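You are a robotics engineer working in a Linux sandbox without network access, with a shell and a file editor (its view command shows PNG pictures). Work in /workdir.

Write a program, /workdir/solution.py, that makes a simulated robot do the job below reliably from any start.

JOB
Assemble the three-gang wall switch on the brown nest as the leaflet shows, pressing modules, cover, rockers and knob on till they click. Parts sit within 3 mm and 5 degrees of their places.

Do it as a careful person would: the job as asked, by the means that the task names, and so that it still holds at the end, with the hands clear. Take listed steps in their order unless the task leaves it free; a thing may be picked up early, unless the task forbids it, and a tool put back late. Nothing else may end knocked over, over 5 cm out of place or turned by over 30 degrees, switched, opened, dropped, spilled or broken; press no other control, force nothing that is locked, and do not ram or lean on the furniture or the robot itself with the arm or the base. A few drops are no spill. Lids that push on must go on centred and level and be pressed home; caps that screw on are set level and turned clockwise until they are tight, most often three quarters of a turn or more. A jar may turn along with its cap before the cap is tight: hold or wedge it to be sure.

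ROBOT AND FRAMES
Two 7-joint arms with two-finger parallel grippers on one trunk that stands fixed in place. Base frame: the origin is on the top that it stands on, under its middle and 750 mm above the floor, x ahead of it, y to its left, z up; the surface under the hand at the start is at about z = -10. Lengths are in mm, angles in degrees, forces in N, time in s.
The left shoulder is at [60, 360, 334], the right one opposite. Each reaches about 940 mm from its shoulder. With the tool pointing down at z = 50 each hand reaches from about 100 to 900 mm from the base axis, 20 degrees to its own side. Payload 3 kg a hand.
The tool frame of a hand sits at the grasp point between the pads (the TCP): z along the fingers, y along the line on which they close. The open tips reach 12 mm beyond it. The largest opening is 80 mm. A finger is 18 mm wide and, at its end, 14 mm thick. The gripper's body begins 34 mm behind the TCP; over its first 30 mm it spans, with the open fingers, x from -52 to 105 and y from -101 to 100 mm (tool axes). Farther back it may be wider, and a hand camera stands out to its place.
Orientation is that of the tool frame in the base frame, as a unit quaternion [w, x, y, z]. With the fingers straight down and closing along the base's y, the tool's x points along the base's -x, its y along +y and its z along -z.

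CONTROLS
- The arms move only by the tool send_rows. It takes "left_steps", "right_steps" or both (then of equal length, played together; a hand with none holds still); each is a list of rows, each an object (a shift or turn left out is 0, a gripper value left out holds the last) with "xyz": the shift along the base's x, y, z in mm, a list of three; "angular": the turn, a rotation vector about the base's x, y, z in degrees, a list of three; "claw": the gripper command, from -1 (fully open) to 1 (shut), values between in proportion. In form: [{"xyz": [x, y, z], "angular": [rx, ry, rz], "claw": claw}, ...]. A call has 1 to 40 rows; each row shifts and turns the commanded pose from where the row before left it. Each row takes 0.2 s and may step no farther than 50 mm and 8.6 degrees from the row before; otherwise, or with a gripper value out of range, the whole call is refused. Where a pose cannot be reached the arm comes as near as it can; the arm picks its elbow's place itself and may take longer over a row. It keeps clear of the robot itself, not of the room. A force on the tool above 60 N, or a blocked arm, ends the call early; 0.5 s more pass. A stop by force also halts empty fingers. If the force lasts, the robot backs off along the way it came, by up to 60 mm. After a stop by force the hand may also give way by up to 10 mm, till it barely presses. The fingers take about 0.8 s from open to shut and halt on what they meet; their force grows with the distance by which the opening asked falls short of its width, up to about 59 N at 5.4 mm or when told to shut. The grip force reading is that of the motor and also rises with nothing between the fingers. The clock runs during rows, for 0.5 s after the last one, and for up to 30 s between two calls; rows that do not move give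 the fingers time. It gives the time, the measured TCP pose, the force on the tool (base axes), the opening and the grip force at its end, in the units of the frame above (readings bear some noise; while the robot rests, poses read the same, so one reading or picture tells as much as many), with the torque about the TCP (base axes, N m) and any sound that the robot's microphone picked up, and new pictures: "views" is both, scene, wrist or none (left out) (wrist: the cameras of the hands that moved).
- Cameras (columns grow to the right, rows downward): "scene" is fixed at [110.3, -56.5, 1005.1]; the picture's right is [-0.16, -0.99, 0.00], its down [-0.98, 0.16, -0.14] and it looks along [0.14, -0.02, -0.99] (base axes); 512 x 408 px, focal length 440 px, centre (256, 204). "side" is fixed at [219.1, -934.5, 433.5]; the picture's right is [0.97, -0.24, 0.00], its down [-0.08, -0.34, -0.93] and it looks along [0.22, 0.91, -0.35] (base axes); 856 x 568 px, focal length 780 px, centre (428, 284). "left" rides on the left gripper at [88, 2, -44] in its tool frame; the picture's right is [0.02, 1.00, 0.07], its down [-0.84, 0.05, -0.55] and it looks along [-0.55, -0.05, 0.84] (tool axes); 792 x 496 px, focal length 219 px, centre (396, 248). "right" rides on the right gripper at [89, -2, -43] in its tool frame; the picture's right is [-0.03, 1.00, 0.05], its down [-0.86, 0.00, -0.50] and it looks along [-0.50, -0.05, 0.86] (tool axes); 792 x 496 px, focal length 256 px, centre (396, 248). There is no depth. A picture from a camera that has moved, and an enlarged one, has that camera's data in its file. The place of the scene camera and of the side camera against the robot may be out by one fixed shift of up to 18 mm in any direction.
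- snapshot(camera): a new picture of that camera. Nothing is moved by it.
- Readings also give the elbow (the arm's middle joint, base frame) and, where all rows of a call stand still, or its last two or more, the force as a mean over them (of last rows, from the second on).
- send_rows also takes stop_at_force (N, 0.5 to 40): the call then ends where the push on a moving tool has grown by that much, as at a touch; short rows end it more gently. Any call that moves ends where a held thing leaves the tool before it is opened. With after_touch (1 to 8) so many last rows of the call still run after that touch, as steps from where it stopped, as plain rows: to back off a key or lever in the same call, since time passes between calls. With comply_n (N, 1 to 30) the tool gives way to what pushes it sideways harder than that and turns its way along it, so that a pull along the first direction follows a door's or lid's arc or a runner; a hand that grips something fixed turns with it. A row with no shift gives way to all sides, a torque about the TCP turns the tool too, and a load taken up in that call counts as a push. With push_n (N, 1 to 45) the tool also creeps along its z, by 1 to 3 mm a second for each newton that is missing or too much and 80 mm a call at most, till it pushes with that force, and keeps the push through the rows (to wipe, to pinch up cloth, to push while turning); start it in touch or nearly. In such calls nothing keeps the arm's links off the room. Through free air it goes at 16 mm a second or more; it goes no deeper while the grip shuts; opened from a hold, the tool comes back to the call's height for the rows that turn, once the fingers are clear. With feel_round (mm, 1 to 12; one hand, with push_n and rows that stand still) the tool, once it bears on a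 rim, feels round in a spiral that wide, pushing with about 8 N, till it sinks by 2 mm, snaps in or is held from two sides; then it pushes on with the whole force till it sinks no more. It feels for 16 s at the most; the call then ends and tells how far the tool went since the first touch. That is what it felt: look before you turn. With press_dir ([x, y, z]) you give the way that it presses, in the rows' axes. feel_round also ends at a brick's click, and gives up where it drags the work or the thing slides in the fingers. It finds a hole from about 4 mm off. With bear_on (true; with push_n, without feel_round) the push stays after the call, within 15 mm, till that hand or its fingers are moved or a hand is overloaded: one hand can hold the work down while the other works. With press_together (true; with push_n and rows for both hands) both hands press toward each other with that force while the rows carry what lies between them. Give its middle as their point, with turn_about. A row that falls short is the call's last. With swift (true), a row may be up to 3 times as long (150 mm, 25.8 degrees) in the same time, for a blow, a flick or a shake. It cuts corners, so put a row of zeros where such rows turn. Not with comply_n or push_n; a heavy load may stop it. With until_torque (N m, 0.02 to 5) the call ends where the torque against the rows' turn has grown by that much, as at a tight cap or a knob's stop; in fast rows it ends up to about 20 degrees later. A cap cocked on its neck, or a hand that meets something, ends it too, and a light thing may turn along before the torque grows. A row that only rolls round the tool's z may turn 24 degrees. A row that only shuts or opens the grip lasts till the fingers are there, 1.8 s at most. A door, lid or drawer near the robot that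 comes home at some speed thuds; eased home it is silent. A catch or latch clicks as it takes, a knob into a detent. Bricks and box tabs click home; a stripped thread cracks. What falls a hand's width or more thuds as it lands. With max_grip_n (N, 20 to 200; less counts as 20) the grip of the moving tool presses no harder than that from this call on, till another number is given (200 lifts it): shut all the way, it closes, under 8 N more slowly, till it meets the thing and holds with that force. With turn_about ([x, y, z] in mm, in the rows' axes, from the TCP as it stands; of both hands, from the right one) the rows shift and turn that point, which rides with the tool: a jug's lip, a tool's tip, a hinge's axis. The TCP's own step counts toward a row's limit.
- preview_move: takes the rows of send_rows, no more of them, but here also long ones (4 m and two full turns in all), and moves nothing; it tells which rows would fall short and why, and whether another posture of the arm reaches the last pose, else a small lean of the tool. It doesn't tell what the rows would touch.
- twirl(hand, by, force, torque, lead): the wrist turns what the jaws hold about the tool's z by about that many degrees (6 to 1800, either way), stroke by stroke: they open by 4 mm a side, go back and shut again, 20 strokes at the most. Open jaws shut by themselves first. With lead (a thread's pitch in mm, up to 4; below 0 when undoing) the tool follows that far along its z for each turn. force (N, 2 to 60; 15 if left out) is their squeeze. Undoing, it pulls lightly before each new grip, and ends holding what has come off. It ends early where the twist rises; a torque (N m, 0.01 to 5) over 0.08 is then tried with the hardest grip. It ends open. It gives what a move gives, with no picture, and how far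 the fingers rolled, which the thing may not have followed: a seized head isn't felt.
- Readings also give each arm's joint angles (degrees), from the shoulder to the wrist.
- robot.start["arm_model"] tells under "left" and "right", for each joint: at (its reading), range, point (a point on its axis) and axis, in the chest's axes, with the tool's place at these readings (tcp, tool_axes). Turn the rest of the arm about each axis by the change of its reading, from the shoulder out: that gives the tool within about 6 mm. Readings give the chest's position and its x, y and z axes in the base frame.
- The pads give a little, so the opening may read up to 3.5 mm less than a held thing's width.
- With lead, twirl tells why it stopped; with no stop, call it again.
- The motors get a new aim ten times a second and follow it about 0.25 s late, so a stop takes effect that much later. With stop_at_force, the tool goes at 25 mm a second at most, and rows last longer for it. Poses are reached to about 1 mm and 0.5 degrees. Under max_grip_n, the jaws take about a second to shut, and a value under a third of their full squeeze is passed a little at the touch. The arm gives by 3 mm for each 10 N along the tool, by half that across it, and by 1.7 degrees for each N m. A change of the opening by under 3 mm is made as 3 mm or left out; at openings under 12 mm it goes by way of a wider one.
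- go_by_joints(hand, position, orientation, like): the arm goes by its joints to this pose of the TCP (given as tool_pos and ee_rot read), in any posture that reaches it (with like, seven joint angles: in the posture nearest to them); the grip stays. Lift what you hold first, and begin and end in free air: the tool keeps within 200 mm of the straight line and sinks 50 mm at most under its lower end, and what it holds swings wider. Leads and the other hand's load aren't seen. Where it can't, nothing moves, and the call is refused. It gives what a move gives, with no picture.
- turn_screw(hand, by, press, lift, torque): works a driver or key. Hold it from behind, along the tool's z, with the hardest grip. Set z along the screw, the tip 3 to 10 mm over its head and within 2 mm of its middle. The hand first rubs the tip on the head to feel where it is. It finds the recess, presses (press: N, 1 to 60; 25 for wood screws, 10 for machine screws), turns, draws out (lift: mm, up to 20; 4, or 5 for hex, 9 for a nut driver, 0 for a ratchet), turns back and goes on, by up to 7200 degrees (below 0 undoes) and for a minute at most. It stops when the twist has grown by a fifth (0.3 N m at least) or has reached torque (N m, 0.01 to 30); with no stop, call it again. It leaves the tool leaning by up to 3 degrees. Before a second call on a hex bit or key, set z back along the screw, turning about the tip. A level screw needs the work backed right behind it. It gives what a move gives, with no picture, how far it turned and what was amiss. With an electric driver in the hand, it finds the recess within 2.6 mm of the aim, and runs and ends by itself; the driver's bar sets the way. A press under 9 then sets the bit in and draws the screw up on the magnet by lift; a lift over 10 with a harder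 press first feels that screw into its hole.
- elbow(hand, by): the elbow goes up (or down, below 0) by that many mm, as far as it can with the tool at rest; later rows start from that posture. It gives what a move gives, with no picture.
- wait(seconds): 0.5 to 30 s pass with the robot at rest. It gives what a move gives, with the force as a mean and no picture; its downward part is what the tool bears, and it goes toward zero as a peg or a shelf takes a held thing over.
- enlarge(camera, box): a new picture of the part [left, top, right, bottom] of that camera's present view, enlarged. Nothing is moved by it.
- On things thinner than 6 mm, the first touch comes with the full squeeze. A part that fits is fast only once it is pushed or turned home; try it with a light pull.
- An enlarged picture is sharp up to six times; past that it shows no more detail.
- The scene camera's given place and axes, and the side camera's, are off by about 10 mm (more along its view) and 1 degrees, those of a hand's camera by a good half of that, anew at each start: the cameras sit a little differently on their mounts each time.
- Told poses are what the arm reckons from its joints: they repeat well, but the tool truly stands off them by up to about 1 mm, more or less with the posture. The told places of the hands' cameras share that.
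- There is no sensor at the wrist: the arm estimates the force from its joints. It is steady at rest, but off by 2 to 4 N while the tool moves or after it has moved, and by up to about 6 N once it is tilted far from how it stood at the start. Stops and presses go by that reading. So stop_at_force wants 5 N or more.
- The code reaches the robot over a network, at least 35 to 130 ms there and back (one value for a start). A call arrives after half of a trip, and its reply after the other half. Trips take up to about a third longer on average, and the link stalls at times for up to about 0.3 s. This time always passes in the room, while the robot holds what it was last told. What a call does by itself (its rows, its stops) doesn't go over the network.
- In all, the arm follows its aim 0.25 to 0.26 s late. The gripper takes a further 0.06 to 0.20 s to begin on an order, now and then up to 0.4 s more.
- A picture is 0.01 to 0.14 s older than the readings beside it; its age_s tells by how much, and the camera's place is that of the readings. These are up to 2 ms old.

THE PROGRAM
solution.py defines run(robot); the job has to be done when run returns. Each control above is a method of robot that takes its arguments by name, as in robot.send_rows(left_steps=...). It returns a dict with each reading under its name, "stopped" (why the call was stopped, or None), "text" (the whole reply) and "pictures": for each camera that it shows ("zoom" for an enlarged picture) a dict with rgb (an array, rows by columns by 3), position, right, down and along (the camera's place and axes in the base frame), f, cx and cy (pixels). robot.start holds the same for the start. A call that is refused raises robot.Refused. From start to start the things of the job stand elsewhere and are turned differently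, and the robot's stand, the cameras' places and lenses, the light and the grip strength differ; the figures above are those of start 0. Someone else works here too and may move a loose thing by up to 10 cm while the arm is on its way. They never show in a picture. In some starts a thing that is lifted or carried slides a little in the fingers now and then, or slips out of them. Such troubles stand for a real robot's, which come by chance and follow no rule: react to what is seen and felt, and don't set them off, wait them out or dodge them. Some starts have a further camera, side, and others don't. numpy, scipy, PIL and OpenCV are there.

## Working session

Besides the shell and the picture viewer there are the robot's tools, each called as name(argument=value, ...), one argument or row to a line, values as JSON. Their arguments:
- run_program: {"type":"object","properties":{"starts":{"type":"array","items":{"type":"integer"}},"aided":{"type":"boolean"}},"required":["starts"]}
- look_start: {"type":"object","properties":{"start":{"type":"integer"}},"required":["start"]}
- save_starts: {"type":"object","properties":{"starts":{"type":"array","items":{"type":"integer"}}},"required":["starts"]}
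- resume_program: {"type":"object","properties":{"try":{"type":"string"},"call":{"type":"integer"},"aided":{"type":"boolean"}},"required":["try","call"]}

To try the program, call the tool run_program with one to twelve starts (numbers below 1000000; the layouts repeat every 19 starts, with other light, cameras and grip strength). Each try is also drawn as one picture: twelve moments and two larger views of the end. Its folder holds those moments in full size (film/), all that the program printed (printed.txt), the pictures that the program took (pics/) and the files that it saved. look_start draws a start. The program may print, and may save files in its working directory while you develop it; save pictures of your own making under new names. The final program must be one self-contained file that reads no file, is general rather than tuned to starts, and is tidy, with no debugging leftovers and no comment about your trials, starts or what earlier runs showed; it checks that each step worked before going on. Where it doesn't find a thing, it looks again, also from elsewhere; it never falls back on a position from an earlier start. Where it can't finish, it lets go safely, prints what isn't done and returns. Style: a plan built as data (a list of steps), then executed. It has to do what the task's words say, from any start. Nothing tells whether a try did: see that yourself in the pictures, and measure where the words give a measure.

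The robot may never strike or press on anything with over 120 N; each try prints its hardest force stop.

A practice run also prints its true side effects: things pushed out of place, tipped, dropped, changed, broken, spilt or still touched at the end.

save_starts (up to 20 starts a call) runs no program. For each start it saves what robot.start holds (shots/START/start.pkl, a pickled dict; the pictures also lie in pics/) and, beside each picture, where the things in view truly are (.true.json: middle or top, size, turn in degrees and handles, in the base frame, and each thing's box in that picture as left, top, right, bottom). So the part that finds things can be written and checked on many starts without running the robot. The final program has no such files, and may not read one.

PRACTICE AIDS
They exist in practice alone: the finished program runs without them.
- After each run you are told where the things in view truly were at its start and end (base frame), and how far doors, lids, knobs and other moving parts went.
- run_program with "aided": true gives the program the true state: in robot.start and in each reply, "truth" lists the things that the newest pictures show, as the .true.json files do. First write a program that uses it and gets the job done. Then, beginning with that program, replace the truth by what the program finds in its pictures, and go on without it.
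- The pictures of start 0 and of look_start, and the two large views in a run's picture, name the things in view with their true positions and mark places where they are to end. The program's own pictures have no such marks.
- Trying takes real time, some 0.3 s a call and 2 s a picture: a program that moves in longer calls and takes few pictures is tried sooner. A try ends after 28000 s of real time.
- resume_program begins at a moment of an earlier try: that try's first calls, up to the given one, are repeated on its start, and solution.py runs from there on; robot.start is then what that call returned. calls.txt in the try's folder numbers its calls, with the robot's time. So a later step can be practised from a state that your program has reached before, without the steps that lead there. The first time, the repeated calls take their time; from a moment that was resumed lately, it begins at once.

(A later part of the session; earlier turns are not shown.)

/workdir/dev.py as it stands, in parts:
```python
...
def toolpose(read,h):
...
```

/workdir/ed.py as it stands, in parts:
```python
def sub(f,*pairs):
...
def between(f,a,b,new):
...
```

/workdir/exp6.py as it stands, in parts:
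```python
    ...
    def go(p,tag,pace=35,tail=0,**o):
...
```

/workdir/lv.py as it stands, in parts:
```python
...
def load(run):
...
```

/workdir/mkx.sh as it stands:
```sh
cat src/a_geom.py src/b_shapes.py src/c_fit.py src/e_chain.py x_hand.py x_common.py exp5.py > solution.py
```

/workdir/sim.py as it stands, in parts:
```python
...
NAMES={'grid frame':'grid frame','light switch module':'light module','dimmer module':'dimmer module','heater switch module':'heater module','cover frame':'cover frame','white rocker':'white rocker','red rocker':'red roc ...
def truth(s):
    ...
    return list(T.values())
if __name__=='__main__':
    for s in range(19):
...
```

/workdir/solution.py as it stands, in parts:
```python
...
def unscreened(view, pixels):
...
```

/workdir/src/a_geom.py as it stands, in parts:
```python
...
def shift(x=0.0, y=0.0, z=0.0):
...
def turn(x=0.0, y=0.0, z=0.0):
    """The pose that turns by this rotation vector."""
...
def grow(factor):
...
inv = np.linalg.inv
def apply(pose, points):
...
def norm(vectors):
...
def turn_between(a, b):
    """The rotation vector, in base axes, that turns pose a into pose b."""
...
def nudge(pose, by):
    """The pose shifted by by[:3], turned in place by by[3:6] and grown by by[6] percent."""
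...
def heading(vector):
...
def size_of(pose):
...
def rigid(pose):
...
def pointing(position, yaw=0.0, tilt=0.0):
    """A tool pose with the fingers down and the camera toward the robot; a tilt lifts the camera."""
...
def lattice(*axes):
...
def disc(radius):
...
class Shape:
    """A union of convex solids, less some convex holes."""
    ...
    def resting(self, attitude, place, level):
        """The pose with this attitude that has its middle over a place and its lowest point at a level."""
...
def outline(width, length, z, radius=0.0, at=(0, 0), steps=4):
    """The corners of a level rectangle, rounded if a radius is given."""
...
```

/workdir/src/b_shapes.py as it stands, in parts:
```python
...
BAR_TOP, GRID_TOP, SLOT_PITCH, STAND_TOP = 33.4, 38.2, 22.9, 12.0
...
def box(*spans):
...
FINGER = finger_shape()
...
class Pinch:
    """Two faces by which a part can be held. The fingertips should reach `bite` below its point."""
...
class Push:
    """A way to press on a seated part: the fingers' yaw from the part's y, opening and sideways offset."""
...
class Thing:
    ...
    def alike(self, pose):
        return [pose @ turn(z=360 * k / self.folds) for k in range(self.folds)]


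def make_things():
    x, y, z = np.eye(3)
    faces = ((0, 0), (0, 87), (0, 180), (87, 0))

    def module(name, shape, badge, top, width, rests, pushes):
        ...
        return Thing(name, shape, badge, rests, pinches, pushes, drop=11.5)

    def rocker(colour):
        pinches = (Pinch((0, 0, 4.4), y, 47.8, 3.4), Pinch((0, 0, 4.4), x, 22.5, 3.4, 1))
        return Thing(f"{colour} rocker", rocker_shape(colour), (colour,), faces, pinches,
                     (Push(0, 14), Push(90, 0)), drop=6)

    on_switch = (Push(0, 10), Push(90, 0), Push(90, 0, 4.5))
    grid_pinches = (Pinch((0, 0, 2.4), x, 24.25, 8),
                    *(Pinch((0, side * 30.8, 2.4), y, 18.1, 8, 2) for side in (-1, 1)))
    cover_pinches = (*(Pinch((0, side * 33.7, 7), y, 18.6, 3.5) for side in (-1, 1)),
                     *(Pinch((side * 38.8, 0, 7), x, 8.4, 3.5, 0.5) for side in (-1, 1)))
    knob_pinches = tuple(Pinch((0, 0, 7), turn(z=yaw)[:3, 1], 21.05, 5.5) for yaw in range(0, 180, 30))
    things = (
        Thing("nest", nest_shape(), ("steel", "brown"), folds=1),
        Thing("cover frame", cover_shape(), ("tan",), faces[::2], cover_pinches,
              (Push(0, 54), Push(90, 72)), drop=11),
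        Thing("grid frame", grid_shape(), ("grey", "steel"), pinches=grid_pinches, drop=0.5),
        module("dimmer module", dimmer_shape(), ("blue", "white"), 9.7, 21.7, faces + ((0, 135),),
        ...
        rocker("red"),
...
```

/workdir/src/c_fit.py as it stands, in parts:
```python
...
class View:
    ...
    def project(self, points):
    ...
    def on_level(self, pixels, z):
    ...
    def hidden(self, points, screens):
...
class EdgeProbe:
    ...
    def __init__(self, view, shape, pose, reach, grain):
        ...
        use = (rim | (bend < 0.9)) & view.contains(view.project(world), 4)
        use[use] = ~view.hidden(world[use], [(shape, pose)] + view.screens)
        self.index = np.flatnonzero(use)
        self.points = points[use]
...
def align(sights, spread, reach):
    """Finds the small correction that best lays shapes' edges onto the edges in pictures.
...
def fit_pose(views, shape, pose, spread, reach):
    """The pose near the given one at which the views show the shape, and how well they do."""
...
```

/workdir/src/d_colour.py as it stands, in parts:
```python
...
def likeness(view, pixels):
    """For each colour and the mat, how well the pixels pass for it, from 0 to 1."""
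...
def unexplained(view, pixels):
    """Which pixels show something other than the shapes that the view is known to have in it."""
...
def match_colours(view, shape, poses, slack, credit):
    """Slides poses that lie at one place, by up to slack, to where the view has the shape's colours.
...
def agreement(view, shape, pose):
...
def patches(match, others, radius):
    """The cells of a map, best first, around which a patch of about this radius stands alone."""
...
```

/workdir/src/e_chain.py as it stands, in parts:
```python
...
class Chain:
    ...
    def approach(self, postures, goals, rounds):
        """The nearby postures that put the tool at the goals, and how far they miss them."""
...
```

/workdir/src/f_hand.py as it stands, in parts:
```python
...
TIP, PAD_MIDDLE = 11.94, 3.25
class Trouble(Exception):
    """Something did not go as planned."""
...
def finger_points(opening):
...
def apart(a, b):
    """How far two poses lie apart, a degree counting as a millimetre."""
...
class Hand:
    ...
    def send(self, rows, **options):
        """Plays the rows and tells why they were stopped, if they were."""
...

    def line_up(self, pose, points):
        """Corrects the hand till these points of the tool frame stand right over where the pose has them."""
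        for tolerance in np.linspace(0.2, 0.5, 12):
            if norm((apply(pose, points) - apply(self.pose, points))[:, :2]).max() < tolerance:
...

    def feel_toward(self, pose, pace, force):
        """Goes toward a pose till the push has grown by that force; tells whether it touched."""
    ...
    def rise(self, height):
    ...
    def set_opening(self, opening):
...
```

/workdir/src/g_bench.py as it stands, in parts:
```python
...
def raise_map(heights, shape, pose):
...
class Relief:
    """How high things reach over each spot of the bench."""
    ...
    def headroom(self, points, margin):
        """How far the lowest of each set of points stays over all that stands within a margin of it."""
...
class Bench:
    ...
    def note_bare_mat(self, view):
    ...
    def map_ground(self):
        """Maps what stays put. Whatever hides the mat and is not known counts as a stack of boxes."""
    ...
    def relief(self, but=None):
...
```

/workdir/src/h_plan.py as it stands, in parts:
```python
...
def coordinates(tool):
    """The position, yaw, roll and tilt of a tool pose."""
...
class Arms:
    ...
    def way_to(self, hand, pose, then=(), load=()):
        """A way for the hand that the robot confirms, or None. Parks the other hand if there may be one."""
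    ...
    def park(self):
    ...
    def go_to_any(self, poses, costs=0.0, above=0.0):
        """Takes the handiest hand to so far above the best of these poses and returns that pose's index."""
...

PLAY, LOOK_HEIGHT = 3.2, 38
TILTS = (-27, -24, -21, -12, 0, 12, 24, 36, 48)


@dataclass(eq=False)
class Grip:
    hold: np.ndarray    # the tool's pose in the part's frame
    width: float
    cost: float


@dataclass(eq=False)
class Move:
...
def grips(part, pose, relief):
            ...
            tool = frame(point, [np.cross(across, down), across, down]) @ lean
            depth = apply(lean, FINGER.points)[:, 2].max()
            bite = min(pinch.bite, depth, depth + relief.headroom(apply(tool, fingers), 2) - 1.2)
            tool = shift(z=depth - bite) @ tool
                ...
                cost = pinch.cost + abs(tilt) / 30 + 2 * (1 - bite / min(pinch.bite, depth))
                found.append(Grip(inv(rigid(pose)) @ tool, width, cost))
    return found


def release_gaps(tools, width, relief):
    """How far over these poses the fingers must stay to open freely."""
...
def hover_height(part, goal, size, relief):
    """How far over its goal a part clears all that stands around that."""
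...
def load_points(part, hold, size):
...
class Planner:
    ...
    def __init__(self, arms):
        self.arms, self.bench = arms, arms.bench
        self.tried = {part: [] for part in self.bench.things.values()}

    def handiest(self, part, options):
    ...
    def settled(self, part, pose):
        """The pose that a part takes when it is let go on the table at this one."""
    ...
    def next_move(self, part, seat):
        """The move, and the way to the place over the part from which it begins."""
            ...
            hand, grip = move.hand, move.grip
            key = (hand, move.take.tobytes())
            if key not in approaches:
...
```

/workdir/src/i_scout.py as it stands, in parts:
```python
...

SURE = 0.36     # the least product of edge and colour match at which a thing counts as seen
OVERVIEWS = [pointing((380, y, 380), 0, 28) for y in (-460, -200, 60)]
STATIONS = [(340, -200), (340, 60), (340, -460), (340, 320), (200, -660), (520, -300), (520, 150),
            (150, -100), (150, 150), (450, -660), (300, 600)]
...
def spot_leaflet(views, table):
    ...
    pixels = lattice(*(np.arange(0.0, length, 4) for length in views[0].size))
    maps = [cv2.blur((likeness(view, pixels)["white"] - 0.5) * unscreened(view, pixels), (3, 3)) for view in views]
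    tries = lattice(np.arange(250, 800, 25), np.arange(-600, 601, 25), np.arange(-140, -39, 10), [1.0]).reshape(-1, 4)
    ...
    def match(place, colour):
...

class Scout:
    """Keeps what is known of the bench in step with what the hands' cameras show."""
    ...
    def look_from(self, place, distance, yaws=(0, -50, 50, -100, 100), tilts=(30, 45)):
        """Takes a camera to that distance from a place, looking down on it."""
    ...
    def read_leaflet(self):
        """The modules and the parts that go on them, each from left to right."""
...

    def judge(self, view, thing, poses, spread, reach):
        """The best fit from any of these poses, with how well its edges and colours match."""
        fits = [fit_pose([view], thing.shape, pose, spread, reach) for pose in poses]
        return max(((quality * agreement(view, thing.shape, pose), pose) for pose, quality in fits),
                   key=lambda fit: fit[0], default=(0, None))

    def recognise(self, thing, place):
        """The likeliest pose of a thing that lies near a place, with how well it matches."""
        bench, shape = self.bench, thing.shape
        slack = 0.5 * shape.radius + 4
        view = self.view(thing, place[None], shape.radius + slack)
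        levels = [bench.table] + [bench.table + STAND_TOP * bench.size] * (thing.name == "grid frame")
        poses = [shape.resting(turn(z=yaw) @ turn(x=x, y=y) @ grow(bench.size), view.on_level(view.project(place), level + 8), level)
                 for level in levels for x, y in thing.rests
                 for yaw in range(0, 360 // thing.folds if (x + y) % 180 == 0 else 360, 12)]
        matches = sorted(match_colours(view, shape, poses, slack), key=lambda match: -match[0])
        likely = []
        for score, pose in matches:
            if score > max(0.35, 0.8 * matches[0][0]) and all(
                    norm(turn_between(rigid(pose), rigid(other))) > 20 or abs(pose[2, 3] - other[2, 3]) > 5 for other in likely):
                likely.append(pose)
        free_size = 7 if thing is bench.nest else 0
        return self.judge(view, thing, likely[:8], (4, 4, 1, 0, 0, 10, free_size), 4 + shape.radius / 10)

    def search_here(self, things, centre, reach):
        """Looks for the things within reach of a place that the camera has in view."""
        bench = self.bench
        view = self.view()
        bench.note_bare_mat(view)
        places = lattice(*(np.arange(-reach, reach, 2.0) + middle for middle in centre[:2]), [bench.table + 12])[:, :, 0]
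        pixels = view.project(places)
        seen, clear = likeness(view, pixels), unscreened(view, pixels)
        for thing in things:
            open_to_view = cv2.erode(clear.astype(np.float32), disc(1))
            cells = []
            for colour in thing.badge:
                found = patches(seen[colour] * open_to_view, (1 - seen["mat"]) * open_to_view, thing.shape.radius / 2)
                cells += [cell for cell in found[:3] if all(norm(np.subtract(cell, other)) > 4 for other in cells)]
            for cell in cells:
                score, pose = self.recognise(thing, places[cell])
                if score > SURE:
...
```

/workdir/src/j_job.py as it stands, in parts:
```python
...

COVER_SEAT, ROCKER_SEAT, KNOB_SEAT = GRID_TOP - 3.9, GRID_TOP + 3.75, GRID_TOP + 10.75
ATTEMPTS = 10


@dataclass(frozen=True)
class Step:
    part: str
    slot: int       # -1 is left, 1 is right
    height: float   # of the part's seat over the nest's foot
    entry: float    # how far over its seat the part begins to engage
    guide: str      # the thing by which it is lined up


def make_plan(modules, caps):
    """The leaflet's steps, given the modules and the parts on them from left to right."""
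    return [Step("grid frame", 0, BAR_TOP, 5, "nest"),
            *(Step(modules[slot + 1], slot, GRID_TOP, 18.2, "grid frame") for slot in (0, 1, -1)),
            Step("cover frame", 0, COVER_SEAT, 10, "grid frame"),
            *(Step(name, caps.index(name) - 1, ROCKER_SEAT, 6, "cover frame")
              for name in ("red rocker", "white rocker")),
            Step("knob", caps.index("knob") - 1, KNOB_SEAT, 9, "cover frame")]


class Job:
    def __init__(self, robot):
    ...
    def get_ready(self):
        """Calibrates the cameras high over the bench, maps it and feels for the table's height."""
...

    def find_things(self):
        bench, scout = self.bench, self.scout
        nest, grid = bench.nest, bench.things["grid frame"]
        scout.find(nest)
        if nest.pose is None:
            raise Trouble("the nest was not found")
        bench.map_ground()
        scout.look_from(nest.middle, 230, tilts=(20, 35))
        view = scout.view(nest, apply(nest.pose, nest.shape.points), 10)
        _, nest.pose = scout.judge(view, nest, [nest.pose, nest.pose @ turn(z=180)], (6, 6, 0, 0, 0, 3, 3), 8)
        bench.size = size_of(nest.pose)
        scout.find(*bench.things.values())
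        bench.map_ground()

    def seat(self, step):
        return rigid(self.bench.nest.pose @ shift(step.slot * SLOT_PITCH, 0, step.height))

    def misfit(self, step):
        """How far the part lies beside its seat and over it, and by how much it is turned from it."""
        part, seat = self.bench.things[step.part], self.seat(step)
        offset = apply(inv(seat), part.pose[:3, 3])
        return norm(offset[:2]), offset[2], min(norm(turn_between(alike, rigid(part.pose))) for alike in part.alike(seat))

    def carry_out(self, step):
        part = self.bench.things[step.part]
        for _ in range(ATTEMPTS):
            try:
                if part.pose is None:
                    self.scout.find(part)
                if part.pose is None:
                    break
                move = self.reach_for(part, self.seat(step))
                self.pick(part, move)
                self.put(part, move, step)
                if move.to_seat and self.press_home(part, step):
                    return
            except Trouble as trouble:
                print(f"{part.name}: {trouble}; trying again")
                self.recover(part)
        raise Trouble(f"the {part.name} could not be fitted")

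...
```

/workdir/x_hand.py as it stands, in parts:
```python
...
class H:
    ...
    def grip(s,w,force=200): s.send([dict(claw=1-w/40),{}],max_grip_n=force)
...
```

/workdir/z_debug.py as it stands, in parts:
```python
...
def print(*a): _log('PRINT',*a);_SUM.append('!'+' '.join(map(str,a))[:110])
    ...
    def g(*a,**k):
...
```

```bash
cd /workdir && cat > e1.py <<'EOF'
from ed import *
sub('h_plan.py','key = (hand, move.take.tobytes())','key = (hand.pose.round().tobytes(), move.take.tobytes())',
'PLAY, LOOK_HEIGHT = 3.2, 38\n','PLAY, LOOK_HEIGHT, AWKWARD = 3.0, 38, 6\n',
'depth = apply(lean, FINGER.points)[:, 2].max()','depth = apply(lean, fingers)[:, 2].max()',
'relief.headroom(apply(tool, fingers), 2) - 1.2','relief.headroom(apply(tool, fingers), 2) - 0.9')
sub('c_fit.py','''        use[use] = ~view.hidden(world[use], [(shape, pose)] + view.screens)
''','''        others = [screen for screen in view.screens if screen[0] is not shape]
        use[use] = ~view.hidden(world[use], [(shape, pose), *others])
''')
sub('i_scout.py','- 0.5) * unscreened(view, pixels), (3, 3))','- 0.5) * unexplained(view, pixels), (3, 3))')
between('i_scout.py','    def judge(',None,'''    def judge(self, view, thing, poses, spread, reach):
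        """The best fit from any of these poses, with how well its edges and colours match."""
        fits = [fit_pose([view], thing.shape, pose, spread, reach) for pose in poses]
        if spread == LOOSE:
            fits += [fit_pose([view], thing.shape, pose, spread, reach / 2) for pose, _ in fits]
        return max(((quality * agreement(view, thing.shape, pose), pose) for pose, quality in fits),
                   key=lambda fit: fit[0], default=(0, None))

    def likely(self, view, thing, poses, slack, count):
        """A few unlike ones of these poses, slid to where they match the view's colours best."""
        matches = sorted(match_colours(view, thing.shape, poses, slack, 0.2), key=lambda match: -match[0])
        chosen = []
        for score, pose in matches:
            if len(chosen) < count and score > max(0.38, 0.8 * matches[0][0]) and all(
                    norm(turn_between(rigid(pose), rigid(other))) > 20 or abs(pose[2, 3] - other[2, 3]) > 5
                    for other in chosen):
                chosen.append(pose)
        return chosen

    def recognise(self, thing, place):
        """The likeliest pose of a thing that shows in front of a place, with how well it matches."""
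        bench, shape = self.bench, thing.shape
        slack = 0.5 * shape.radius + 4
        view = self.view(thing, place[None], 1.2 * shape.radius + slack)
        ray = np.array([view.on_level(view.project(place), bench.table + rise) for rise in range(70, 7, -2)])
        perch = ray[np.argmax(bench.relief(thing).headroom(ray[:, None], 2) < 9)]
        places = [ray[-1]] + [perch] * int(perch[2] > ray[-1, 2] + 3)
        if thing.name == "grid frame":
            places = [ray[-1], view.on_level(view.project(place), ray[-1, 2] + STAND_TOP * bench.size)]
        poses = [shape.resting(turn(z=yaw) @ turn(x=x, y=y) @ grow(bench.size), place, place[2] - 8)
                 for place in places for x, y in thing.rests
                 for yaw in range(0, 360 // thing.folds if (x + y) % 180 == 0 else 360, 12)]
        spread = (4, 4, 0, 0, 0, 10, 7) if thing is bench.nest else (4, 4, 1, 0, 0, 10, 0)
        best = self.judge(view, thing, self.likely(view, thing, poses, slack, 8), spread, 4 + shape.radius / 10)
        if best[0] < CERTAIN and thing.last_place is not None:
            attitudes = [turn(*vector) for vector in Rotation.random(1200, 0).as_rotvec(degrees=True)]
            poses = [shift(*perch) @ each @ grow(bench.size) @ shift(*-shape.middle) for each in attitudes]
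            best = better(best, self.judge(view, thing, self.likely(view, thing, poses, slack, 14), LOOSE, 7))
        return best

    def search_here(self, things, centre, reach):
        """Looks for the things within reach of a place that the camera has in view."""
        bench = self.bench
        view = self.view()
        bench.note_bare_mat(view)
        places = lattice(*(np.arange(-reach, reach, 2.0) + middle for middle in centre[:2]), [bench.table + 12])[:, :, 0]
        pixels = view.project(places)
        seen = likeness(view, pixels)
        for thing in things:
            clear = cv2.erode(unexplained(view, pixels).astype(np.float32), disc(1))
            cells = []
            for colour in thing.badge:
                found = patches(seen[colour] * clear, (1 - seen["mat"]) * clear, thing.shape.radius / 2)
                cells += [cell for cell in found[:3] if all(norm(np.subtract(cell, other)) > 4 for other in cells)]
            best = SURE
            for cell in cells:
                score, pose = self.recognise(thing, places[cell]) if best < CERTAIN else (0, None)
                if score > best:
                    best, thing.pose = score, pose
            if thing.pose is not None:
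                thing.last_place = thing.middle
                view.screens.append((thing.shape, thing.pose))
                if thing.name == "grid frame" and bench.stand.pose is None:
                    bench.stand.pose = thing.pose @ shift(z=-STAND_TOP)
                    view.screens.append((bench.stand.shape, bench.stand.pose))

    def find(self, *wanted):
        """Looks for those things whose poses are not known, first near where they were, then all over the bench."""
        self.searches += 1
        yaws = np.roll([0, -50, 50, -100, 100], self.searches)
        lookouts = [(thing.last_place, distance, each) for thing in wanted
                    if thing.pose is None and thing.last_place is not None
                    for distance, each in ((240, yaws), (330, yaws + 180), (200, yaws + 90))]
        lookouts += [(station, 450, (0, -50, 50, -100, 100)) for station in STATIONS]
        for place, distance, yaws in lookouts:
            missing = [thing for thing in wanted if thing.pose is None]
            if not missing:
                return
            with suppress(Trouble):
                self.look_from([*place[:2], self.bench.table], distance, yaws)
                self.search_here(missing, place, 0.7 * distance)

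    def check(self, thing):
        """Measures a thing anew from close by; forgets its pose if it is not there."""
        view = self.view(thing, apply(thing.pose, thing.shape.points), 12)
        score, pose = better(self.judge(view, thing, [thing.pose], (7, 7, 1, 0.7, 0.7, 7, 0), 9),
                             self.judge(view, thing, [thing.pose], LOOSE, 9))
        thing.last_place = thing.middle
        thing.pose = pose if score > SURE else None
        return thing.pose is not None

    def view_of_work(self, part, pose):
        """A close view of the nest's top and of a part that is supposed to be at this pose."""
        top = apply(self.bench.nest.pose, outline(80, 80, GRID_TOP))
        view = self.view(part, np.vstack([top, apply(pose, part.shape.points)]), 6)
        view.screens.append((part.shape, pose))
        return view

    def follow_work(self, view):
        """Moves the nest and the parts fitted so far to where this view shows them."""
        nest = self.bench.nest
        built = [thing for thing in self.bench.things.values() if thing.seated] or [nest]
        sights = [(view, thing.shape, lambda by, place=inv(nest.pose) @ thing.pose: nudge(nest.pose, by) @ place)
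                  for thing in built]
        change, quality = align(sights, (3, 3, 2, 0, 0, 2, 0), 4)
        if quality < 0.35:
            raise Trouble("the work on the nest does not look as it should")
        correction = nudge(nest.pose, change) @ inv(nest.pose)
        for thing in {nest, *built}:
            thing.pose = correction @ thing.pose


''')
sub('i_scout.py','SURE = 0.36     # the least product of edge and colour match at which a thing counts as seen\n',
'''SURE, CERTAIN = 0.36, 0.5   # products of edge and colour match: enough to count as seen, and to look no further
LOOSE = (6, 6, 8, 13, 13, 13, 0)    # how far a fit may go for a thing that need not lie flat
''','''        self.arms, self.bench = arms, arms.bench
''','''        self.arms, self.bench = arms, arms.bench
        self.overviews, self.searches = [], 0
''','''class Scout:''','''def better(plain, other):
    """Of two fits, the plainer one unless the other matches clearly better."""
    return other if other[0] > max(1.15 * plain[0], SURE + 0.06) else plain


class Scout:''')
between('j_job.py','COVER_SEAT, ROCKER','class Job:','''COVER_SEAT, ROCKER_SEAT, KNOB_SEAT = GRID_TOP - 3.9, GRID_TOP + 3.75, GRID_TOP + 10.75
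ROUNDS = 16


@dataclass(frozen=True)
class Step:
    part: str
    slot: int       # -1 is left, 1 is right
    height: float   # of the part's seat over the nest's foot
    entry: float    # how far over its seat the part begins to engage
    clicks: bool = True


def make_plan(modules, caps):
    """The leaflet's steps, given the modules and the parts on them from left to right."""
    return [Step("grid frame", 0, BAR_TOP, 5, clicks=False),
            *(Step(modules[slot + 1], slot, GRID_TOP, 18.2) for slot in (0, 1, -1)),
            Step("cover frame", 0, COVER_SEAT, 10),
            *(Step(name, caps.index(name) - 1, ROCKER_SEAT, 6) for name in ("red rocker", "white rocker")),
            Step("knob", caps.index("knob") - 1, KNOB_SEAT, 9)]


''')
between('j_job.py','    def find_things(',None,'''    def find_things(self):
        """Finds the nest, which faces the same way as the leaflet, then the size of things and all parts."""
        bench, scout, nest = self.bench, self.scout, self.bench.nest
        scout.find(nest)
        if nest.pose is None:
            raise Trouble("the nest was not found")
        nest.pose = max(nest.pose, nest.pose @ turn(z=180), key=lambda pose: pose[:3, 1] @ bench.leaflet.pose[:3, 1])
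        bench.map_ground()
        scout.look_from(nest.middle, 230, tilts=(20, 35))
        view = scout.view(nest, apply(nest.pose, nest.shape.points), 10)
        _, nest.pose = scout.judge(view, nest, [nest.pose], (6, 6, 0, 0, 0, 3, 3), 8)
        bench.size = size_of(nest.pose)
        scout.find(*bench.things.values())
        bench.map_ground()

    def seat(self, step):
        return rigid(self.bench.nest.pose @ shift(step.slot * SLOT_PITCH, 0, step.height))

    def lies_within(self, step, beside, over, turned):
        """Whether the part lies no farther than that beside its seat and over it, and is turned no more."""
        part, seat = self.bench.things[step.part], self.seat(step)
        offset = apply(inv(seat), part.pose[:3, 3])
        return (norm(offset[:2]) < beside and abs(offset[2]) < over
                and norm(turn_between(part.nearest_alike(seat, part.pose), rigid(part.pose))) < turned)

    def carry_out(self, step):
        """Brings the part to its seat and presses it home, going by what is seen after each action."""
        part, presses = self.bench.things[step.part], 0
        self.link.clicks = 0
        for _ in range(ROUNDS):
            self.scout.find(part)
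            if part.pose is None:
                raise Trouble(f"the {part.name} was not found")
            if self.lies_within(step, 2, 2.5, 4) and (self.link.clicks or not step.clicks):
                part.pose, part.seated = self.seat(step) @ grow(self.bench.size), True
                return
            try:
                if presses < 3 and self.lies_within(step, 5, step.entry + 3, 16):
                    presses += 1
                    self.press(part, step, presses > 1 or not self.lies_within(step, 5, step.entry, 3))
                else:
                    presses = 0
                    self.bring(part, step)
            except Trouble as trouble:
                print(f"{part.name}: {trouble}; trying again")
                self.let_go(part)
        raise Trouble(f"the {part.name} could not be fitted")

    def bring(self, part, step):
        move = self.reach_for(part, self.seat(step))
        self.pick(part, move)
        self.carry(part, move.goal)
        if move.to_seat:
            self.insert(part, step, move.goal)
            self.inspect(part, step)
        else:
            self.measure_hold(part, self.scout.view(part, apply(self.held_pose(), part.shape.points), 10))
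            self.set_down(part, move.goal, 0)
            part.pose = self.planner.settled(part, move.goal)

    def reach_for(self, part, seat):
        """Brings a hand over the part, sees that it still lies there and returns the move to make."""
        for _ in range(4):
            move, way = self.planner.next_move(part, seat)
            move.hand.move(*way)
            move.hand.set_opening(move.grip.width + 2 * PLAY)
            before = part.pose
            if not self.scout.check(part):
                raise Trouble("it is not where it was")
            part.pose = part.nearest_alike(part.pose, before)
            if apart(rigid(before), rigid(part.pose)) < 4:
                return replace(move, take=rigid(part.pose) @ move.grip.hold)
        raise Trouble("it cannot be measured well")

    def pick(self, part, move):
        hand = move.hand
        over = shift(z=apply(part.pose, part.shape.points)[:, 2].max() + TIP + 6 - move.take[2, 3]) @ move.take
        hand.move(over)
        hand.line_up(over, [(0, 0, 0)], 0.5)
        if hand.feel_toward(shift(z=move.take[2, 3] - hand.pose[2, 3]) @ hand.pose, 4, 7):
            if hand.pose[2, 3] > move.take[2, 3] + 2.5:
                raise Trouble("the fingers met something")
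        hand.set_opening(0)
        if not -3.5 < hand.opening - move.grip.width < 3.5:
            raise Trouble(f"the fingers closed to {hand.opening:.0f} mm instead of {move.grip.width:.0f}")
        self.load = Load(inv(rigid(part.pose)) @ hand.pose, hand.opening, rigid(part.pose))
        part.pose = None

    def held_pose(self):
        return self.arms.active.pose @ inv(self.load.hold) @ grow(self.bench.size)

    def carry(self, part, goal):
        hand, tool, size = self.arms.active, goal @ self.load.hold, self.bench.size
        hover = shift(z=hover_height(part, goal, size, self.bench.relief())) @ tool
        way = self.arms.way_to(hand, hover, [tool], [load_points(part, self.load.hold, size)])
        if way is None:
            raise Trouble("there is no way to carry it")
        hand.move(*way)

    def measure_hold(self, part, view):
        """Sees how the part sits in the fingers."""
        hand, hold = self.arms.active, self.load.hold
        tool, held = view.pose @ inv(hand.mount), inv(hold) @ grow(self.bench.size)
        change, quality = align([(view, part.shape, lambda by: tool @ nudge(np.eye(4), by) @ held)],
                                (7, 1.5, 7, 4, 12, 2, 0), 9)
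        if quality < 0.35 or hand.opening < self.load.width - 3:
            raise Trouble("it does not show in the fingers")
        self.load.hold = inv(part.nearest_alike(rigid(nudge(np.eye(4), change) @ held), inv(hold)))

    def insert(self, part, step, goal):
        """Lines the held part up over its seat, by views that show both, and sets it in."""
        hand = self.arms.active
        for look in range(5):
            view = self.scout.view_of_work(part, self.held_pose())
            self.measure_hold(part, view)
            self.scout.follow_work(view)
            goal = part.nearest_alike(self.seat(step), goal)
            gap = release_gaps((goal @ self.load.hold)[None], self.load.width, self.bench.relief())[0]
            over = shift(z=max(step.entry * self.bench.size, gap) + 2.5) @ goal @ self.load.hold
            if look and apart(over, hand.pose) < 1.5:
                break
            hand.move(shift(z=max(hand.pose[2, 3] - over[2, 3], 0)) @ over, pace=10)
            if hand.feel_toward(over, 4, 8):
                hand.rise(6)
        hand.line_up(over, apply(inv(self.load.hold), 0.7 * part.shape.points * [1, 1, 0]), 0.25)
        self.set_down(part, goal, gap)

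    def set_down(self, part, goal, gap):
        """Lowers the held part till it touches or is that gap over its goal, and lets go."""
        hand = self.arms.active
        hand.feel_toward(shift(z=(goal @ self.load.hold)[2, 3] + gap - hand.pose[2, 3]) @ hand.pose, 2, 9)
        part.pose = self.held_pose()
        hand.set_opening(self.load.width + 2 * PLAY)
        part.last_place, self.load = part.middle, None
        hand.rise(30)

    def inspect(self, part, step):
        """Sees how the part lies on its seat; forgets its pose if it is not there."""
        seat = part.nearest_alike(self.seat(step) @ grow(self.bench.size), part.pose)
        view = self.scout.view_of_work(part, shift(z=3) @ seat)
        fits = [fit_pose([view], part.shape, pose, (3, 3, 6, 8, 8, 3, 0), 6)
                for pose in (seat, shift(z=step.entry / 2) @ seat, part.pose)]
        pose, quality = max(fits, key=lambda fit: fit[1])
        part.pose = pose if quality > 0.4 else None
        self.scout.follow_work(view)

    def press(self, part, step, feel_round):
        """Presses on the part, harder and harder till it clicks; first rubs it round if it may be caught on a rim."""
        bench, seat = self.bench, self.seat(step)
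        others, alone = bench.relief(part), Relief(bench.ground.copy())
        raise_map(alone.maps[0], part.shape, seat @ grow(bench.size))
        options = []
        for (rank, push), yaw, side in itertools.product(enumerate(part.pushes), (0, 180), (-1, 1)):
            fingers = finger_points(push.opening * bench.size)
            tool = seat @ pointing((side * push.offset, 0, 0), push.yaw + yaw)
            tool = shift(z=-alone.headroom(apply(tool, fingers), 0)) @ tool
            if others.headroom(apply(tool, fingers), 0) > 0.3:
                options.append((tool, push.opening * bench.size, 2 * rank))
        tools, openings, ranks = zip(*options)
        index = self.arms.go_to_any(tools, np.array(ranks), step.entry + 16)
        hand, clicks = self.arms.active, self.link.clicks
        hand.set_opening(openings[index])
        hand.line_up(tools[index], [(0, 0, 0)], 0.6)
        hand.feel_toward(shift(z=tools[index][2, 3] - 5 - hand.pose[2, 3]) @ hand.pose, 4, 6)
        if feel_round:
            hand.send([{}] * 4, push_n=12, feel_round=3)
        for force in (15, 30, 45) * step.clicks:
            if self.link.clicks == clicks:
                hand.send([{}] * 5, push_n=force)
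        hand.rise(45)
        self.inspect(part, step)

    def let_go(self, part):
        """Puts back what the hand still holds, and takes the fingers clear."""
        hand = self.arms.active
        if self.load is not None:
            hand.rise(15)
            if hand.opening > 3:
                with suppress(Trouble):
                    self.carry(part, self.load.origin)
                self.set_down(part, self.load.origin, 0)
            else:
                part.last_place, self.load = hand.pose[:3, 3], None
        hand.set_opening(hand.opening + PLAY)
        hand.rise(20)


def run(robot):
    job = Job(robot)
    try:
        job.get_ready()
        plan = make_plan(*job.scout.read_leaflet())
        job.find_things()
        for step in plan:
            job.carry_out(step)
    except Trouble as trouble:
        left = [name for name, thing in job.bench.things.items() if thing.pinches and not thing.seated]
        print(f"Stopped because {trouble}. Not fitted: {', '.join(left)}.")
    job.arms.park()
''')
sub('j_job.py','class Job:','''@dataclass
class Load:
    hold: np.ndarray    # the tool's pose in the held part's frame
    width: float
    origin: np.ndarray  # where the part lay


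class Job:''')
sub('f_hand.py','def line_up(self, pose, points):','def line_up(self, pose, points, within):','np.linspace(0.2, 0.5, 12)','np.linspace(within, 2.2 * within, 12)')
sub('b_shapes.py','''for k in range(self.folds)]
''','''for k in range(self.folds)]

    def nearest_alike(self, pose, other):
        """Of the poses that look the same as the given one, the nearest to another."""
        spin = heading(inv(pose)[:3, :3] @ other[:3, 0])
        return pose @ turn(z=spin if self.folds > 2 else round(spin / 180) * 180)
''','''(Pinch((0, 0, 2.4), x, 24.25, 8),
                    *(Pinch((0, side * 30.8, 2.4), y, 18.1, 8, 2) for side in (-1, 1)))''','''(Pinch((0, 0, 2.4), x, 24.25, 8),
                    *(Pinch((0, side * 30.8, 2.4), y, 18.1, 8, 3) for side in (-1, 1)))''',
'pinches=grid_pinches, drop=0.5','faces[:1], grid_pinches, (Push(0, 52, 14),), drop=0.5')
sub('j_job.py','''            if hand.pose[2, 3] > move.take[2, 3] + 2.5:
''','''            if hand.pose[2, 3] > move.take[2, 3] + max(move.grip.bite - 0.5, 2):
''')
sub('h_plan.py','''    width: float
    cost: float
''','''    width: float
    bite: float         # how far the fingertips reach below the middle of the faces
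    cost: float
''','tool, width, cost))','tool, width, bite, cost))')
EOF
python3 e1.py && sh mk.sh && cat >> sim.py <<'EOF'
class FakeRobot:
    class Refused(Exception): pass
    def __init__(s,start):
        s.start=start;s.r={k:v for k,v in start.items() if k!='pictures'};s.n=0
    def bind(s,hands): s.ch={h.side:h.chain for h in hands}
    def play(s,k):
        h='left' if 'left_steps' in k else 'right';T=toolpose(s.r,h);q=np.array([s.r[h+'_joint angles']],float);w=s.r[h+'_width'];worst=0
        for r in k[h+'_steps']:
            p=T[:3,3]+r.get('xyz',0);T=turn(*r.get('angular',(0,0,0)))@T;T[:3,3]=p
            if 'claw' in r: w=40*(1-r['claw'])
            q,m=s.ch[h].approach(q,T[None],8);worst=max(worst,m[0])
        return h,T,q[0],w,worst
    def preview_move(s,**k): s.n+=1;return dict(text='every row is in reach' if s.play(k)[4]<2 else 'no')
    def send_rows(s,**k):
        h,T,q,w,_=s.play(k);s.r.update({h+'_tool_pos':T[:3,3].tolist(),h+'_ee_rot':np.roll(Rotation.from_matrix(T[:3,:3]).as_quat(),1).tolist(),h+'_joint angles':q.tolist(),h+'_width':w});return dict(s.r,stopped=None)
def setup(n):
    st=pickle.load(open(f'/workdir/shots/{n}/start.pkl','rb'));rb=FakeRobot(st);job=Job(rb);rb.bind(job.arms.hands);b=job.bench
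    T=truth(n);g={t['name']:t for t in T};gr=g['grid frame'];b.size=g['cover frame']['size'][0]/86;b.table=g['cover frame']['foot_top_z'][0]
    for k,v in NAMES.items():
        t=g[k];th=b.things[v];att=turn(z=t['yaw']+180)@turn(y=t['tilt'])@grow(b.size)
        th.pose=th.shape.resting(att,np.array(t['centre']),b.table+12*b.size*(v=='grid frame'));th.last_place=th.middle
    b.stand.pose=b.things['grid frame'].pose@shift(z=-12)
    b.nest.pose=shift(*gr['centre'][:2],b.table)@turn(z=gr['yaw'])@shift(171,61,0)@grow(b.size);b.nest.last_place=b.nest.middle
    lf=g['switch leaflet'];b.leaflet.pose=b.leaflet.shape.resting(turn(z=lf['yaw'])@grow(lf['size'][0]/420),np.array(lf['centre']),b.table+3)@shift(y=-20)
    b.bare[:]=True;b.map_ground()
    for t in T:
        if t['name'] in('boxed wall switch','switch bench bin'): raise_map(b.ground,Shape([box(*[(-x/2-8,x/2+8) for x in t['size'][:2]],(0,135))]),shift(*t['centre'][:2],b.table)@turn(z=t['yaw']))
    for h in job.arms.hands: h.move(pointing(h.shoulder+[340,0,46],0,0),h.parking)
    return job
def tp(T): c=coordinates(T);return '(%d,%d y%d t%d)'%(c[0],c[1],c[3],c[5])
def play(job,steps):
    b=job.bench;out=[]
    for step in steps:
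        part=b.things[step.part];t0=time.time();o=[]
        for k in range(6):
            try: m,way=job.planner.next_move(part,job.seat(step))
            except Trouble as e: o.append('FAIL');break
            m.hand.move(*way,m.take);m.hand.set_opening(m.grip.width);job.load=Load(m.grip.hold,m.grip.width,rigid(part.pose));part.pose=None
            try: job.carry(part,m.goal)
            except Trouble as e: o.append('NOCARRY')
            o.append('%s%s%.0f'%(m.hand.side[0].upper(),'' if m.to_seat else '~',m.cost))
            if m.to_seat: break
            part.pose=job.planner.settled(part,m.goal);part.last_place=part.middle
        part.pose=job.seat(step)@grow(b.size);part.seated=True
        out.append(step.part[:3]+':'+','.join(o)+('[%ds]'%(time.time()-t0) if time.time()-t0>6 else ''))
    return ' '.join(out)
PLAN=make_plan(('light module','dimmer module','heater module'),('white rocker','knob','red rocker'))
EOF
python3 - <<'EOF'
s=open('/workdir/sim.py').read();i=s.index("if __name__");j=s.index('class FakeRobot')
open('/workdir/sim.py','w').write(s[:i]+s[j:]+'''def one(n): return '%d %s'%(n,play(setup(n),PLAN))
if __name__=='__main__':
    from multiprocessing import Pool
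    for r in Pool(2).imap(one,[int(a) for a in sys.argv[1:]] or range(19)): print(r,flush=True)
''')
EOF
OMP_NUM_THREADS=1 OPENBLAS_NUM_THREADS=1 python3 sim.py
```

```text
0 gri:R2 dim:R~9,L3 hea:L~10,R3 lig:R~12,R~6,R2 cov:R2 red:R1 whi:R1 kno:R3
1 gri:R2 dim:R~10,L3 hea:L~12,L3 lig:L3 cov:L2 red:L1 whi:L2 kno:L0
2 gri:R1 dim:R3 hea:R~3,R2 lig:R4 cov:R2 red:L1 whi:L1 kno:L0
3 gri:R2 dim:L~3,L1 hea:L3 lig:L3 cov:L3 red:L2 whi:L1 kno:L0
4 gri:R0 dim:R4 hea:R2 lig:L~10,NOCARRY,R2 cov:R3 red:L1 whi:L1 kno:L1
5 gri:R0 dim:L~8,L3 hea:L~10,L3 lig:R4 cov:R2 red:R1 whi:R1 kno:R1
6 gri:R0 dim:L2 hea:R4 lig:R3 cov:R2 red:R4 whi:R2 kno:R0
7 gri:R2 dim:R3 hea:R~5,R2 lig:R~8,L~4,L2 cov:L2 red:L2 whi:L1 kno:L0
8 gri:R2 dim:L3 hea:L4 lig:L~2,L1 cov:L2 red:L1 whi:L1 kno:L0
9 gri:R1 dim:L3 hea:L3 lig:L~8,L4 cov:L2 red:L1 whi:L2 kno:L0
10 gri:R2 dim:L~7,L1 hea:L3 lig:L~10,R3 cov:NOCARRY,R2 red:R2 whi:R1 kno:R1
11 gri:R0 dim:R4 hea:R4 lig:L~9,R3 cov:R2 red:R2 whi:R~5,L1 kno:L0
12 gri:R1 dim:L3 hea:L4 lig:L3 cov:L2 red:L2 whi:L1 kno:L0
13 gri:R0 dim:L6 hea:L4 lig:R4 cov:R2 red:R1 whi:R1 kno:L0
14 gri:L3 dim:R~9,R~10,R~3,R5[7s] hea:L~3,L~0,L~0,L~0,L~0,L~0[19s] lig:L~3,L4 cov:L4 red:R~1,R~2,R~2,R~2,R~1,R~0[15s] whi:FAIL kno:FAIL
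15 gri:R0 dim:L~3,L2 hea:L5 lig:L~11,R5 cov:R2 red:R1 whi:R1 kno:R1
16 gri:R2 dim:L3 hea:L3 lig:L~10,L4 cov:L2 red:L~1,L1 whi:L1 kno:L0
17 gri:R2 dim:L~8,L5 hea:L~3,L1 lig:R4 cov:R2 red:R2 whi:R1 kno:R0
18 gri:R2 dim:R~8,L4 hea:L~4,L1 lig:R4 cov:R2 red:R1 whi:FAIL kno:R0
```

run_program(
  starts=[2,3,7],
  aided=true,
)

```text
start 2: the program ran to its end; ended at 437 s after 324 calls; force stops 2, the hardest at 86 N; side effects: none; picture: runs/018_start2/film.png
truly, at the start (base frame, mm): grid frame middle [235.0, 166.0, 7.0], turned -95.0 degrees; light switch module middle [464.0, -96.0, 4.0], turned -48.0 degrees; dimmer module middle [440.0, -320.0, 4.0], turned 154.0 degrees; heater switch module middle [383.0, -50.0, 4.0], turned 165.0 degrees; cover frame middle [375.0, 156.0, -2.0], turned 9.0 degrees; white rocker middle [220.0, -210.0, -3.0], turned 159.0 degrees; red rocker middle [160.0, -57.0, -3.0], turned 92.0 degrees; dimmer knob middle [204.0, -92.0, 0.0], turned 69.0 degrees; switch leaflet middle [601.0, 22.0, 117.0], turned -87.0 degrees; boxed wall switch middle [650.0, -406.0, 88.0], turned -41.0 degrees; switch bench bin middle [533.0, 394.0, 23.0], turned -43.0 degrees; boxed wall switch middle [651.0, -405.0, 50.0], turned -44.0 degrees; boxed wall switch middle [652.0, -403.0, 12.0], turned -47.0 degrees; strip leaflet middle [932.0, 72.0, 117.0], turned 89.0 degrees; strip bench bin middle [874.0, -354.0, 23.0], turned 71.0 degrees
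truly, at the end (base frame, mm): grid frame middle [304.0, 5.0, 28.0], turned -88.0 degrees; light switch module middle [303.0, 27.0, 26.0], turned 92.0 degrees; dimmer module middle [304.0, 5.0, 32.0], turned 92.0 degrees; heater switch module middle [305.0, -18.0, 26.0], turned -88.0 degrees; cover frame middle [304.0, 5.0, 32.0], turned 92.0 degrees; white rocker middle [303.0, 27.0, 40.0], turned 92.0 degrees; red rocker middle [305.0, -18.0, 40.0], turned 92.0 degrees; dimmer knob middle [304.0, 5.0, 47.0], turned 71.0 degrees
ldh wkr table -7.1 size 0.968 grid:R dimm:R snap30 heat:R~ heat:R snap30 ligh:R snap30 cove:R snap red :L snap whit:L snap knob:L snap45 | 422 s

start 3: the program ran to its end; ended at 548 s after 441 calls; force stops 0; side effects: none; picture: runs/018_start3/film.png
truly, at the start (base frame, mm): grid frame middle [285.0, 180.0, 5.0], turned -89.0 degrees; light switch module middle [385.0, -210.0, 1.0], turned -162.0 degrees; dimmer module middle [267.0, -181.0, 1.0], turned 14.0 degrees; heater switch module middle [359.0, -117.0, 1.0], turned -12.0 degrees; cover frame middle [179.0, 111.0, -4.0], turned -116.0 degrees; white rocker middle [432.0, -143.0, -5.0], turned 162.0 degrees; red rocker middle [271.0, -374.0, -5.0], turned -48.0 degrees; dimmer knob middle [165.0, -208.0, -2.0], turned 32.0 degrees; boxed wall switch middle [676.0, -408.0, 93.0], turned -128.0 degrees; switch leaflet middle [644.0, 2.0, 123.0], turned -86.0 degrees; boxed wall switch middle [678.0, -410.0, 52.0], turned -131.0 degrees; boxed wall switch middle [679.0, -411.0, 11.0], turned -134.0 degrees; switch bench bin middle [623.0, 368.0, 21.0], turned -79.0 degrees
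truly, at the end (base frame, mm): grid frame middle [347.0, 10.0, 25.0], turned -89.0 degrees; light switch module middle [347.0, 32.0, 23.0], turned 91.0 degrees; dimmer module middle [348.0, 10.0, 28.0], turned -89.0 degrees; heater switch module middle [348.0, -11.0, 23.0], turned -89.0 degrees; cover frame middle [347.0, 10.0, 29.0], turned -89.0 degrees; white rocker middle [347.0, 32.0, 36.0], turned 91.0 degrees; red rocker middle [348.0, -11.0, 36.0], turned -89.0 degrees; dimmer knob middle [348.0, 10.0, 43.0], turned 32.0 degrees
ldh wkr table -9.2 size 0.922 grid:R dimm:L~ dimm:L snap30 heat:L~ heat:L~ heat:L snap30 ligh:L snap30 cove:L snap red :L snap whit:L snap knob:L snap45 | 511 s

start 7: the program ran to its end; ended at 447 s after 354 calls; force stops 1, the hardest at 142 N; side effects: none; picture: runs/018_start7/film.png
truly, at the start (base frame, mm): grid frame middle [284.0, 61.0, 13.0], turned -96.0 degrees; light switch module middle [420.0, -28.0, 9.0], turned 10.0 degrees; dimmer module middle [331.0, -298.0, 9.0], turned -157.0 degrees; heater switch module middle [220.0, -386.0, 9.0], turned -112.0 degrees; cover frame middle [416.0, 76.0, 4.0], turned -65.0 degrees; white rocker middle [238.0, -259.0, 3.0], turned -86.0 degrees; red rocker middle [296.0, -445.0, 3.0], turned 115.0 degrees; dimmer knob middle [151.0, -204.0, 5.0], turned 14.0 degrees; boxed wall switch middle [564.0, -558.0, 91.0], turned -145.0 degrees; boxed wall switch middle [565.0, -560.0, 54.0], turned -148.0 degrees; switch leaflet middle [615.0, -137.0, 140.0], turned -94.0 degrees; boxed wall switch middle [566.0, -561.0, 17.0], turned -151.0 degrees
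truly, at the end (base frame, mm): grid frame middle [326.0, -114.0, 34.0], turned -96.0 degrees; light switch module middle [329.0, -93.0, 32.0], turned -95.0 degrees; dimmer module middle [326.0, -115.0, 37.0], turned 84.0 degrees; heater switch module middle [324.0, -136.0, 32.0], turned 84.0 degrees; cover frame middle [326.0, -114.0, 38.0], turned -96.0 degrees; white rocker middle [329.0, -93.0, 45.0], turned -95.0 degrees; red rocker middle [324.0, -136.0, 45.0], turned 84.0 degrees; dimmer knob middle [326.0, -115.0, 53.0], turned 15.0 degrees; boxed wall switch middle [564.0, -558.0, 91.0], turned -145.0 degrees
ldh wkr table -1.0 size 0.959 grid:R dimm:R snap30 heat:R~ heat:R snap15 ligh:R~ ligh:L~ ligh:L snap30 cove:L snap45 red :L snap45 whit:L snap30 knob:L snap | 388 s
```

```bash
cd /workdir && for r in 018_start2 018_start7; do grep -n -B9 -A3 "passed its limit" runs/$r/debug.txt | sed -E 's/ +/ /g; s/, /,/g' | cut -c1-190; echo; done
```

```text
119- 107 fit#87 v44 dimmer module q0.73 [-0.5 0.2 10.2 0.6 -3.1 0.4 0. ]
120- 107 fit#88 v44 dimmer module q0.73 [-0.5 0.2 1.2 0.5 -3.2 0.5 0. ]
121- 107 fit#89 v44 dimmer module q0.73 [-0.8 -0.1 1. 0.3 -3.1 0.1 0. ]
122- 107 fit#90 v44 grid frame q0.55 [-0.6 -0.1 0.3 0. 0. 0. 0. ]
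123- 109 send r 13 t119 [303.7,4.5,85.8] F [-1.1,-0.7,0.2] w 52.2 q [ 1 20 49 147 -37 25 -10] 
124- 109 send r 2 t120 [303.7,4.5,85.7] F [-1.1,-0.7,0.3] w 12.2 
125- 111 send r 10 {'stop_at_force': 6} t122 [303.9,4.9,58.0] F [-0.1,0.4,-0.7] w 12.2 q [ 7 24 41 145 -45 23 -4] STOP stopped in row 9 (right hand): the force on the tool changed by as much
126- 132 send r 4 {'push_n': 12,'feel_round': 3} t140 [301.0,4.1,57.0] F [0.8,-0.8,7.6] w 12.5 
127- 133 send r 5 {'push_n': 15} t141 [301.1,4.6,56.4] F [-0.1,-1.1,14.0] w 12.4 
128: 135 send r 5 {'push_n': 30} t142 [300.5,4.8,52.6] F [-0.1,0.6,2.2] w 12.3 snap STOP stopped in row 3 (right hand): the force on the tool passed its limit at 86 N (the readings are from 
129- 136 send r 3 t143 [300.4,4.4,97.8] F [-0.8,1.0,-0.4] w 12.2 
130- 136 fit#91 v45 dimmer module q0.76 [ 0.2 -0.5 1. 0.3 0.1 -0.4 0. ]
131- 136 fit#92 v45 dimmer module q0.76 [ 0.3 -0.5 -8.1 0.3 0.1 -0.4 0. ]
--
167- 175 send r 2 t191 [304.9,-18.9,71.9] F [-2.0,1.5,0.7] w 51.1 
168- 175 fit#106 v51 heater module q0.64 [ 0.4 0. 6.1 -0.1 -0.4 -0.6 0. ]
169- 175 fit#107 v51 heater module q0.66 [ 0.4 -0.4 -2.6 -0.3 -0. -0.2 0. ]
170- 175 fit#108 v51 heater module q0.66 [-0.1 -0.5 0.1 -0.5 0.1 0.2 0. ]
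171- 176 fit#109 v51 dimmer module q0.48 [ 0.1 -0.2 0.5 0. 0. 0.1 0. ]
172- 176 send r 4 t193 [304.5,-17.2,85.1] F [-0.6,1.4,-0.4] w 51.1 
173- 177 send r 2 t194 [304.5,-17.2,85.0] F [-0.6,1.3,-0.4] w 9.7 
174- 179 send r 10 {'stop_at_force': 6} t196 [304.7,-16.7,56.6] F [-0.2,-0.6,-0.2] w 9.7 q [ 5 22 41 148 -45 21 -5] STOP stopped in row 9 (right hand): the force on the tool changed by as mu
175- 180 send r 5 {'push_n': 15} t198 [305.2,-16.5,55.4] F [-1.2,-0.8,14.2] w 9.8 
176: 181 send r 5 {'push_n': 30} t199 [304.6,-16.8,51.5] F [0.3,-0.9,1.0] w 9.7 snap STOP stopped in row 3 (right hand): the force on the tool passed its limit at 60 N (the readings are from
177- 182 send r 3 t200 [304.7,-17.0,95.9] F [-1.7,0.5,-1.8] w 9.7 
178- 183 fit#110 v52 heater module q0.75 [-0.1 -0.3 0.8 -0.2 0.1 -0. 0. ]
179- 183 fit#111 v52 heater module q0.75 [-0.1 -0.3 -8.2 -0.2 0.1 -0. 0. ]

114- 108 fit#92 v36 dimmer module q0.64 [ 0.6 0.2 3. -0. 3.8 -0.1 0. ]
115- 108 fit#93 v36 dimmer module q0.64 [-0.1 -0.3 -0.6 0.4 4. -0.1 0. ]
116- 108 fit#94 v36 grid frame q0.76 [-0.5 0.2 0.2 0. 0. -0.1 0. ]
117- 110 send r 12 t123 [324.4,-115.6,91.5] F [-0.4,1.0,0.7] w 51.9 q [-41 12 75 161 -37 20 -16] 
118- 111 send r 2 t125 [324.5,-115.6,91.4] F [-0.5,1.0,0.8] w 11.2 
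119- 111 send r 1 t126 [325.6,-115.6,91.3] F [-0.7,1.1,0.8] w 11.2 
120- 113 send r 10 {'stop_at_force': 6} t128 [325.3,-115.0,63.3] F [-1.9,1.0,0.2] w 11.2 q [-22 17 52 158 -51 18 -5] STOP stopped in row 9 (right hand): the force on the tool changed by as m
121- 136 send r 4 {'push_n': 12,'feel_round': 3} t146 [324.6,-117.2,62.5] F [3.1,-2.2,8.1] w 11.4 
122- 138 send r 5 {'push_n': 15} t147 [324.5,-116.9,61.8] F [2.1,-3.4,15.2] w 11.4 
123: 139 send r 5 {'push_n': 30} t148 [323.3,-117.6,58.1] F [-2.7,-1.5,7.3] w 11.2 snap STOP stopped in row 3 (right hand): the force on the tool passed its limit at 142 N (the readings are 
124- 140 send r 3 t150 [324.5,-116.5,102.8] F [-1.1,1.4,0.2] w 11.2 
125- 140 fit#95 v37 dimmer module q0.73 [ 1.1 -0.2 0.7 0.2 -0. -0.1 0. ]
126- 140 fit#96 v37 dimmer module q0.44 [ 1.8 5.1 -7.7 0.2 -0.4 -0.4 0. ]
```

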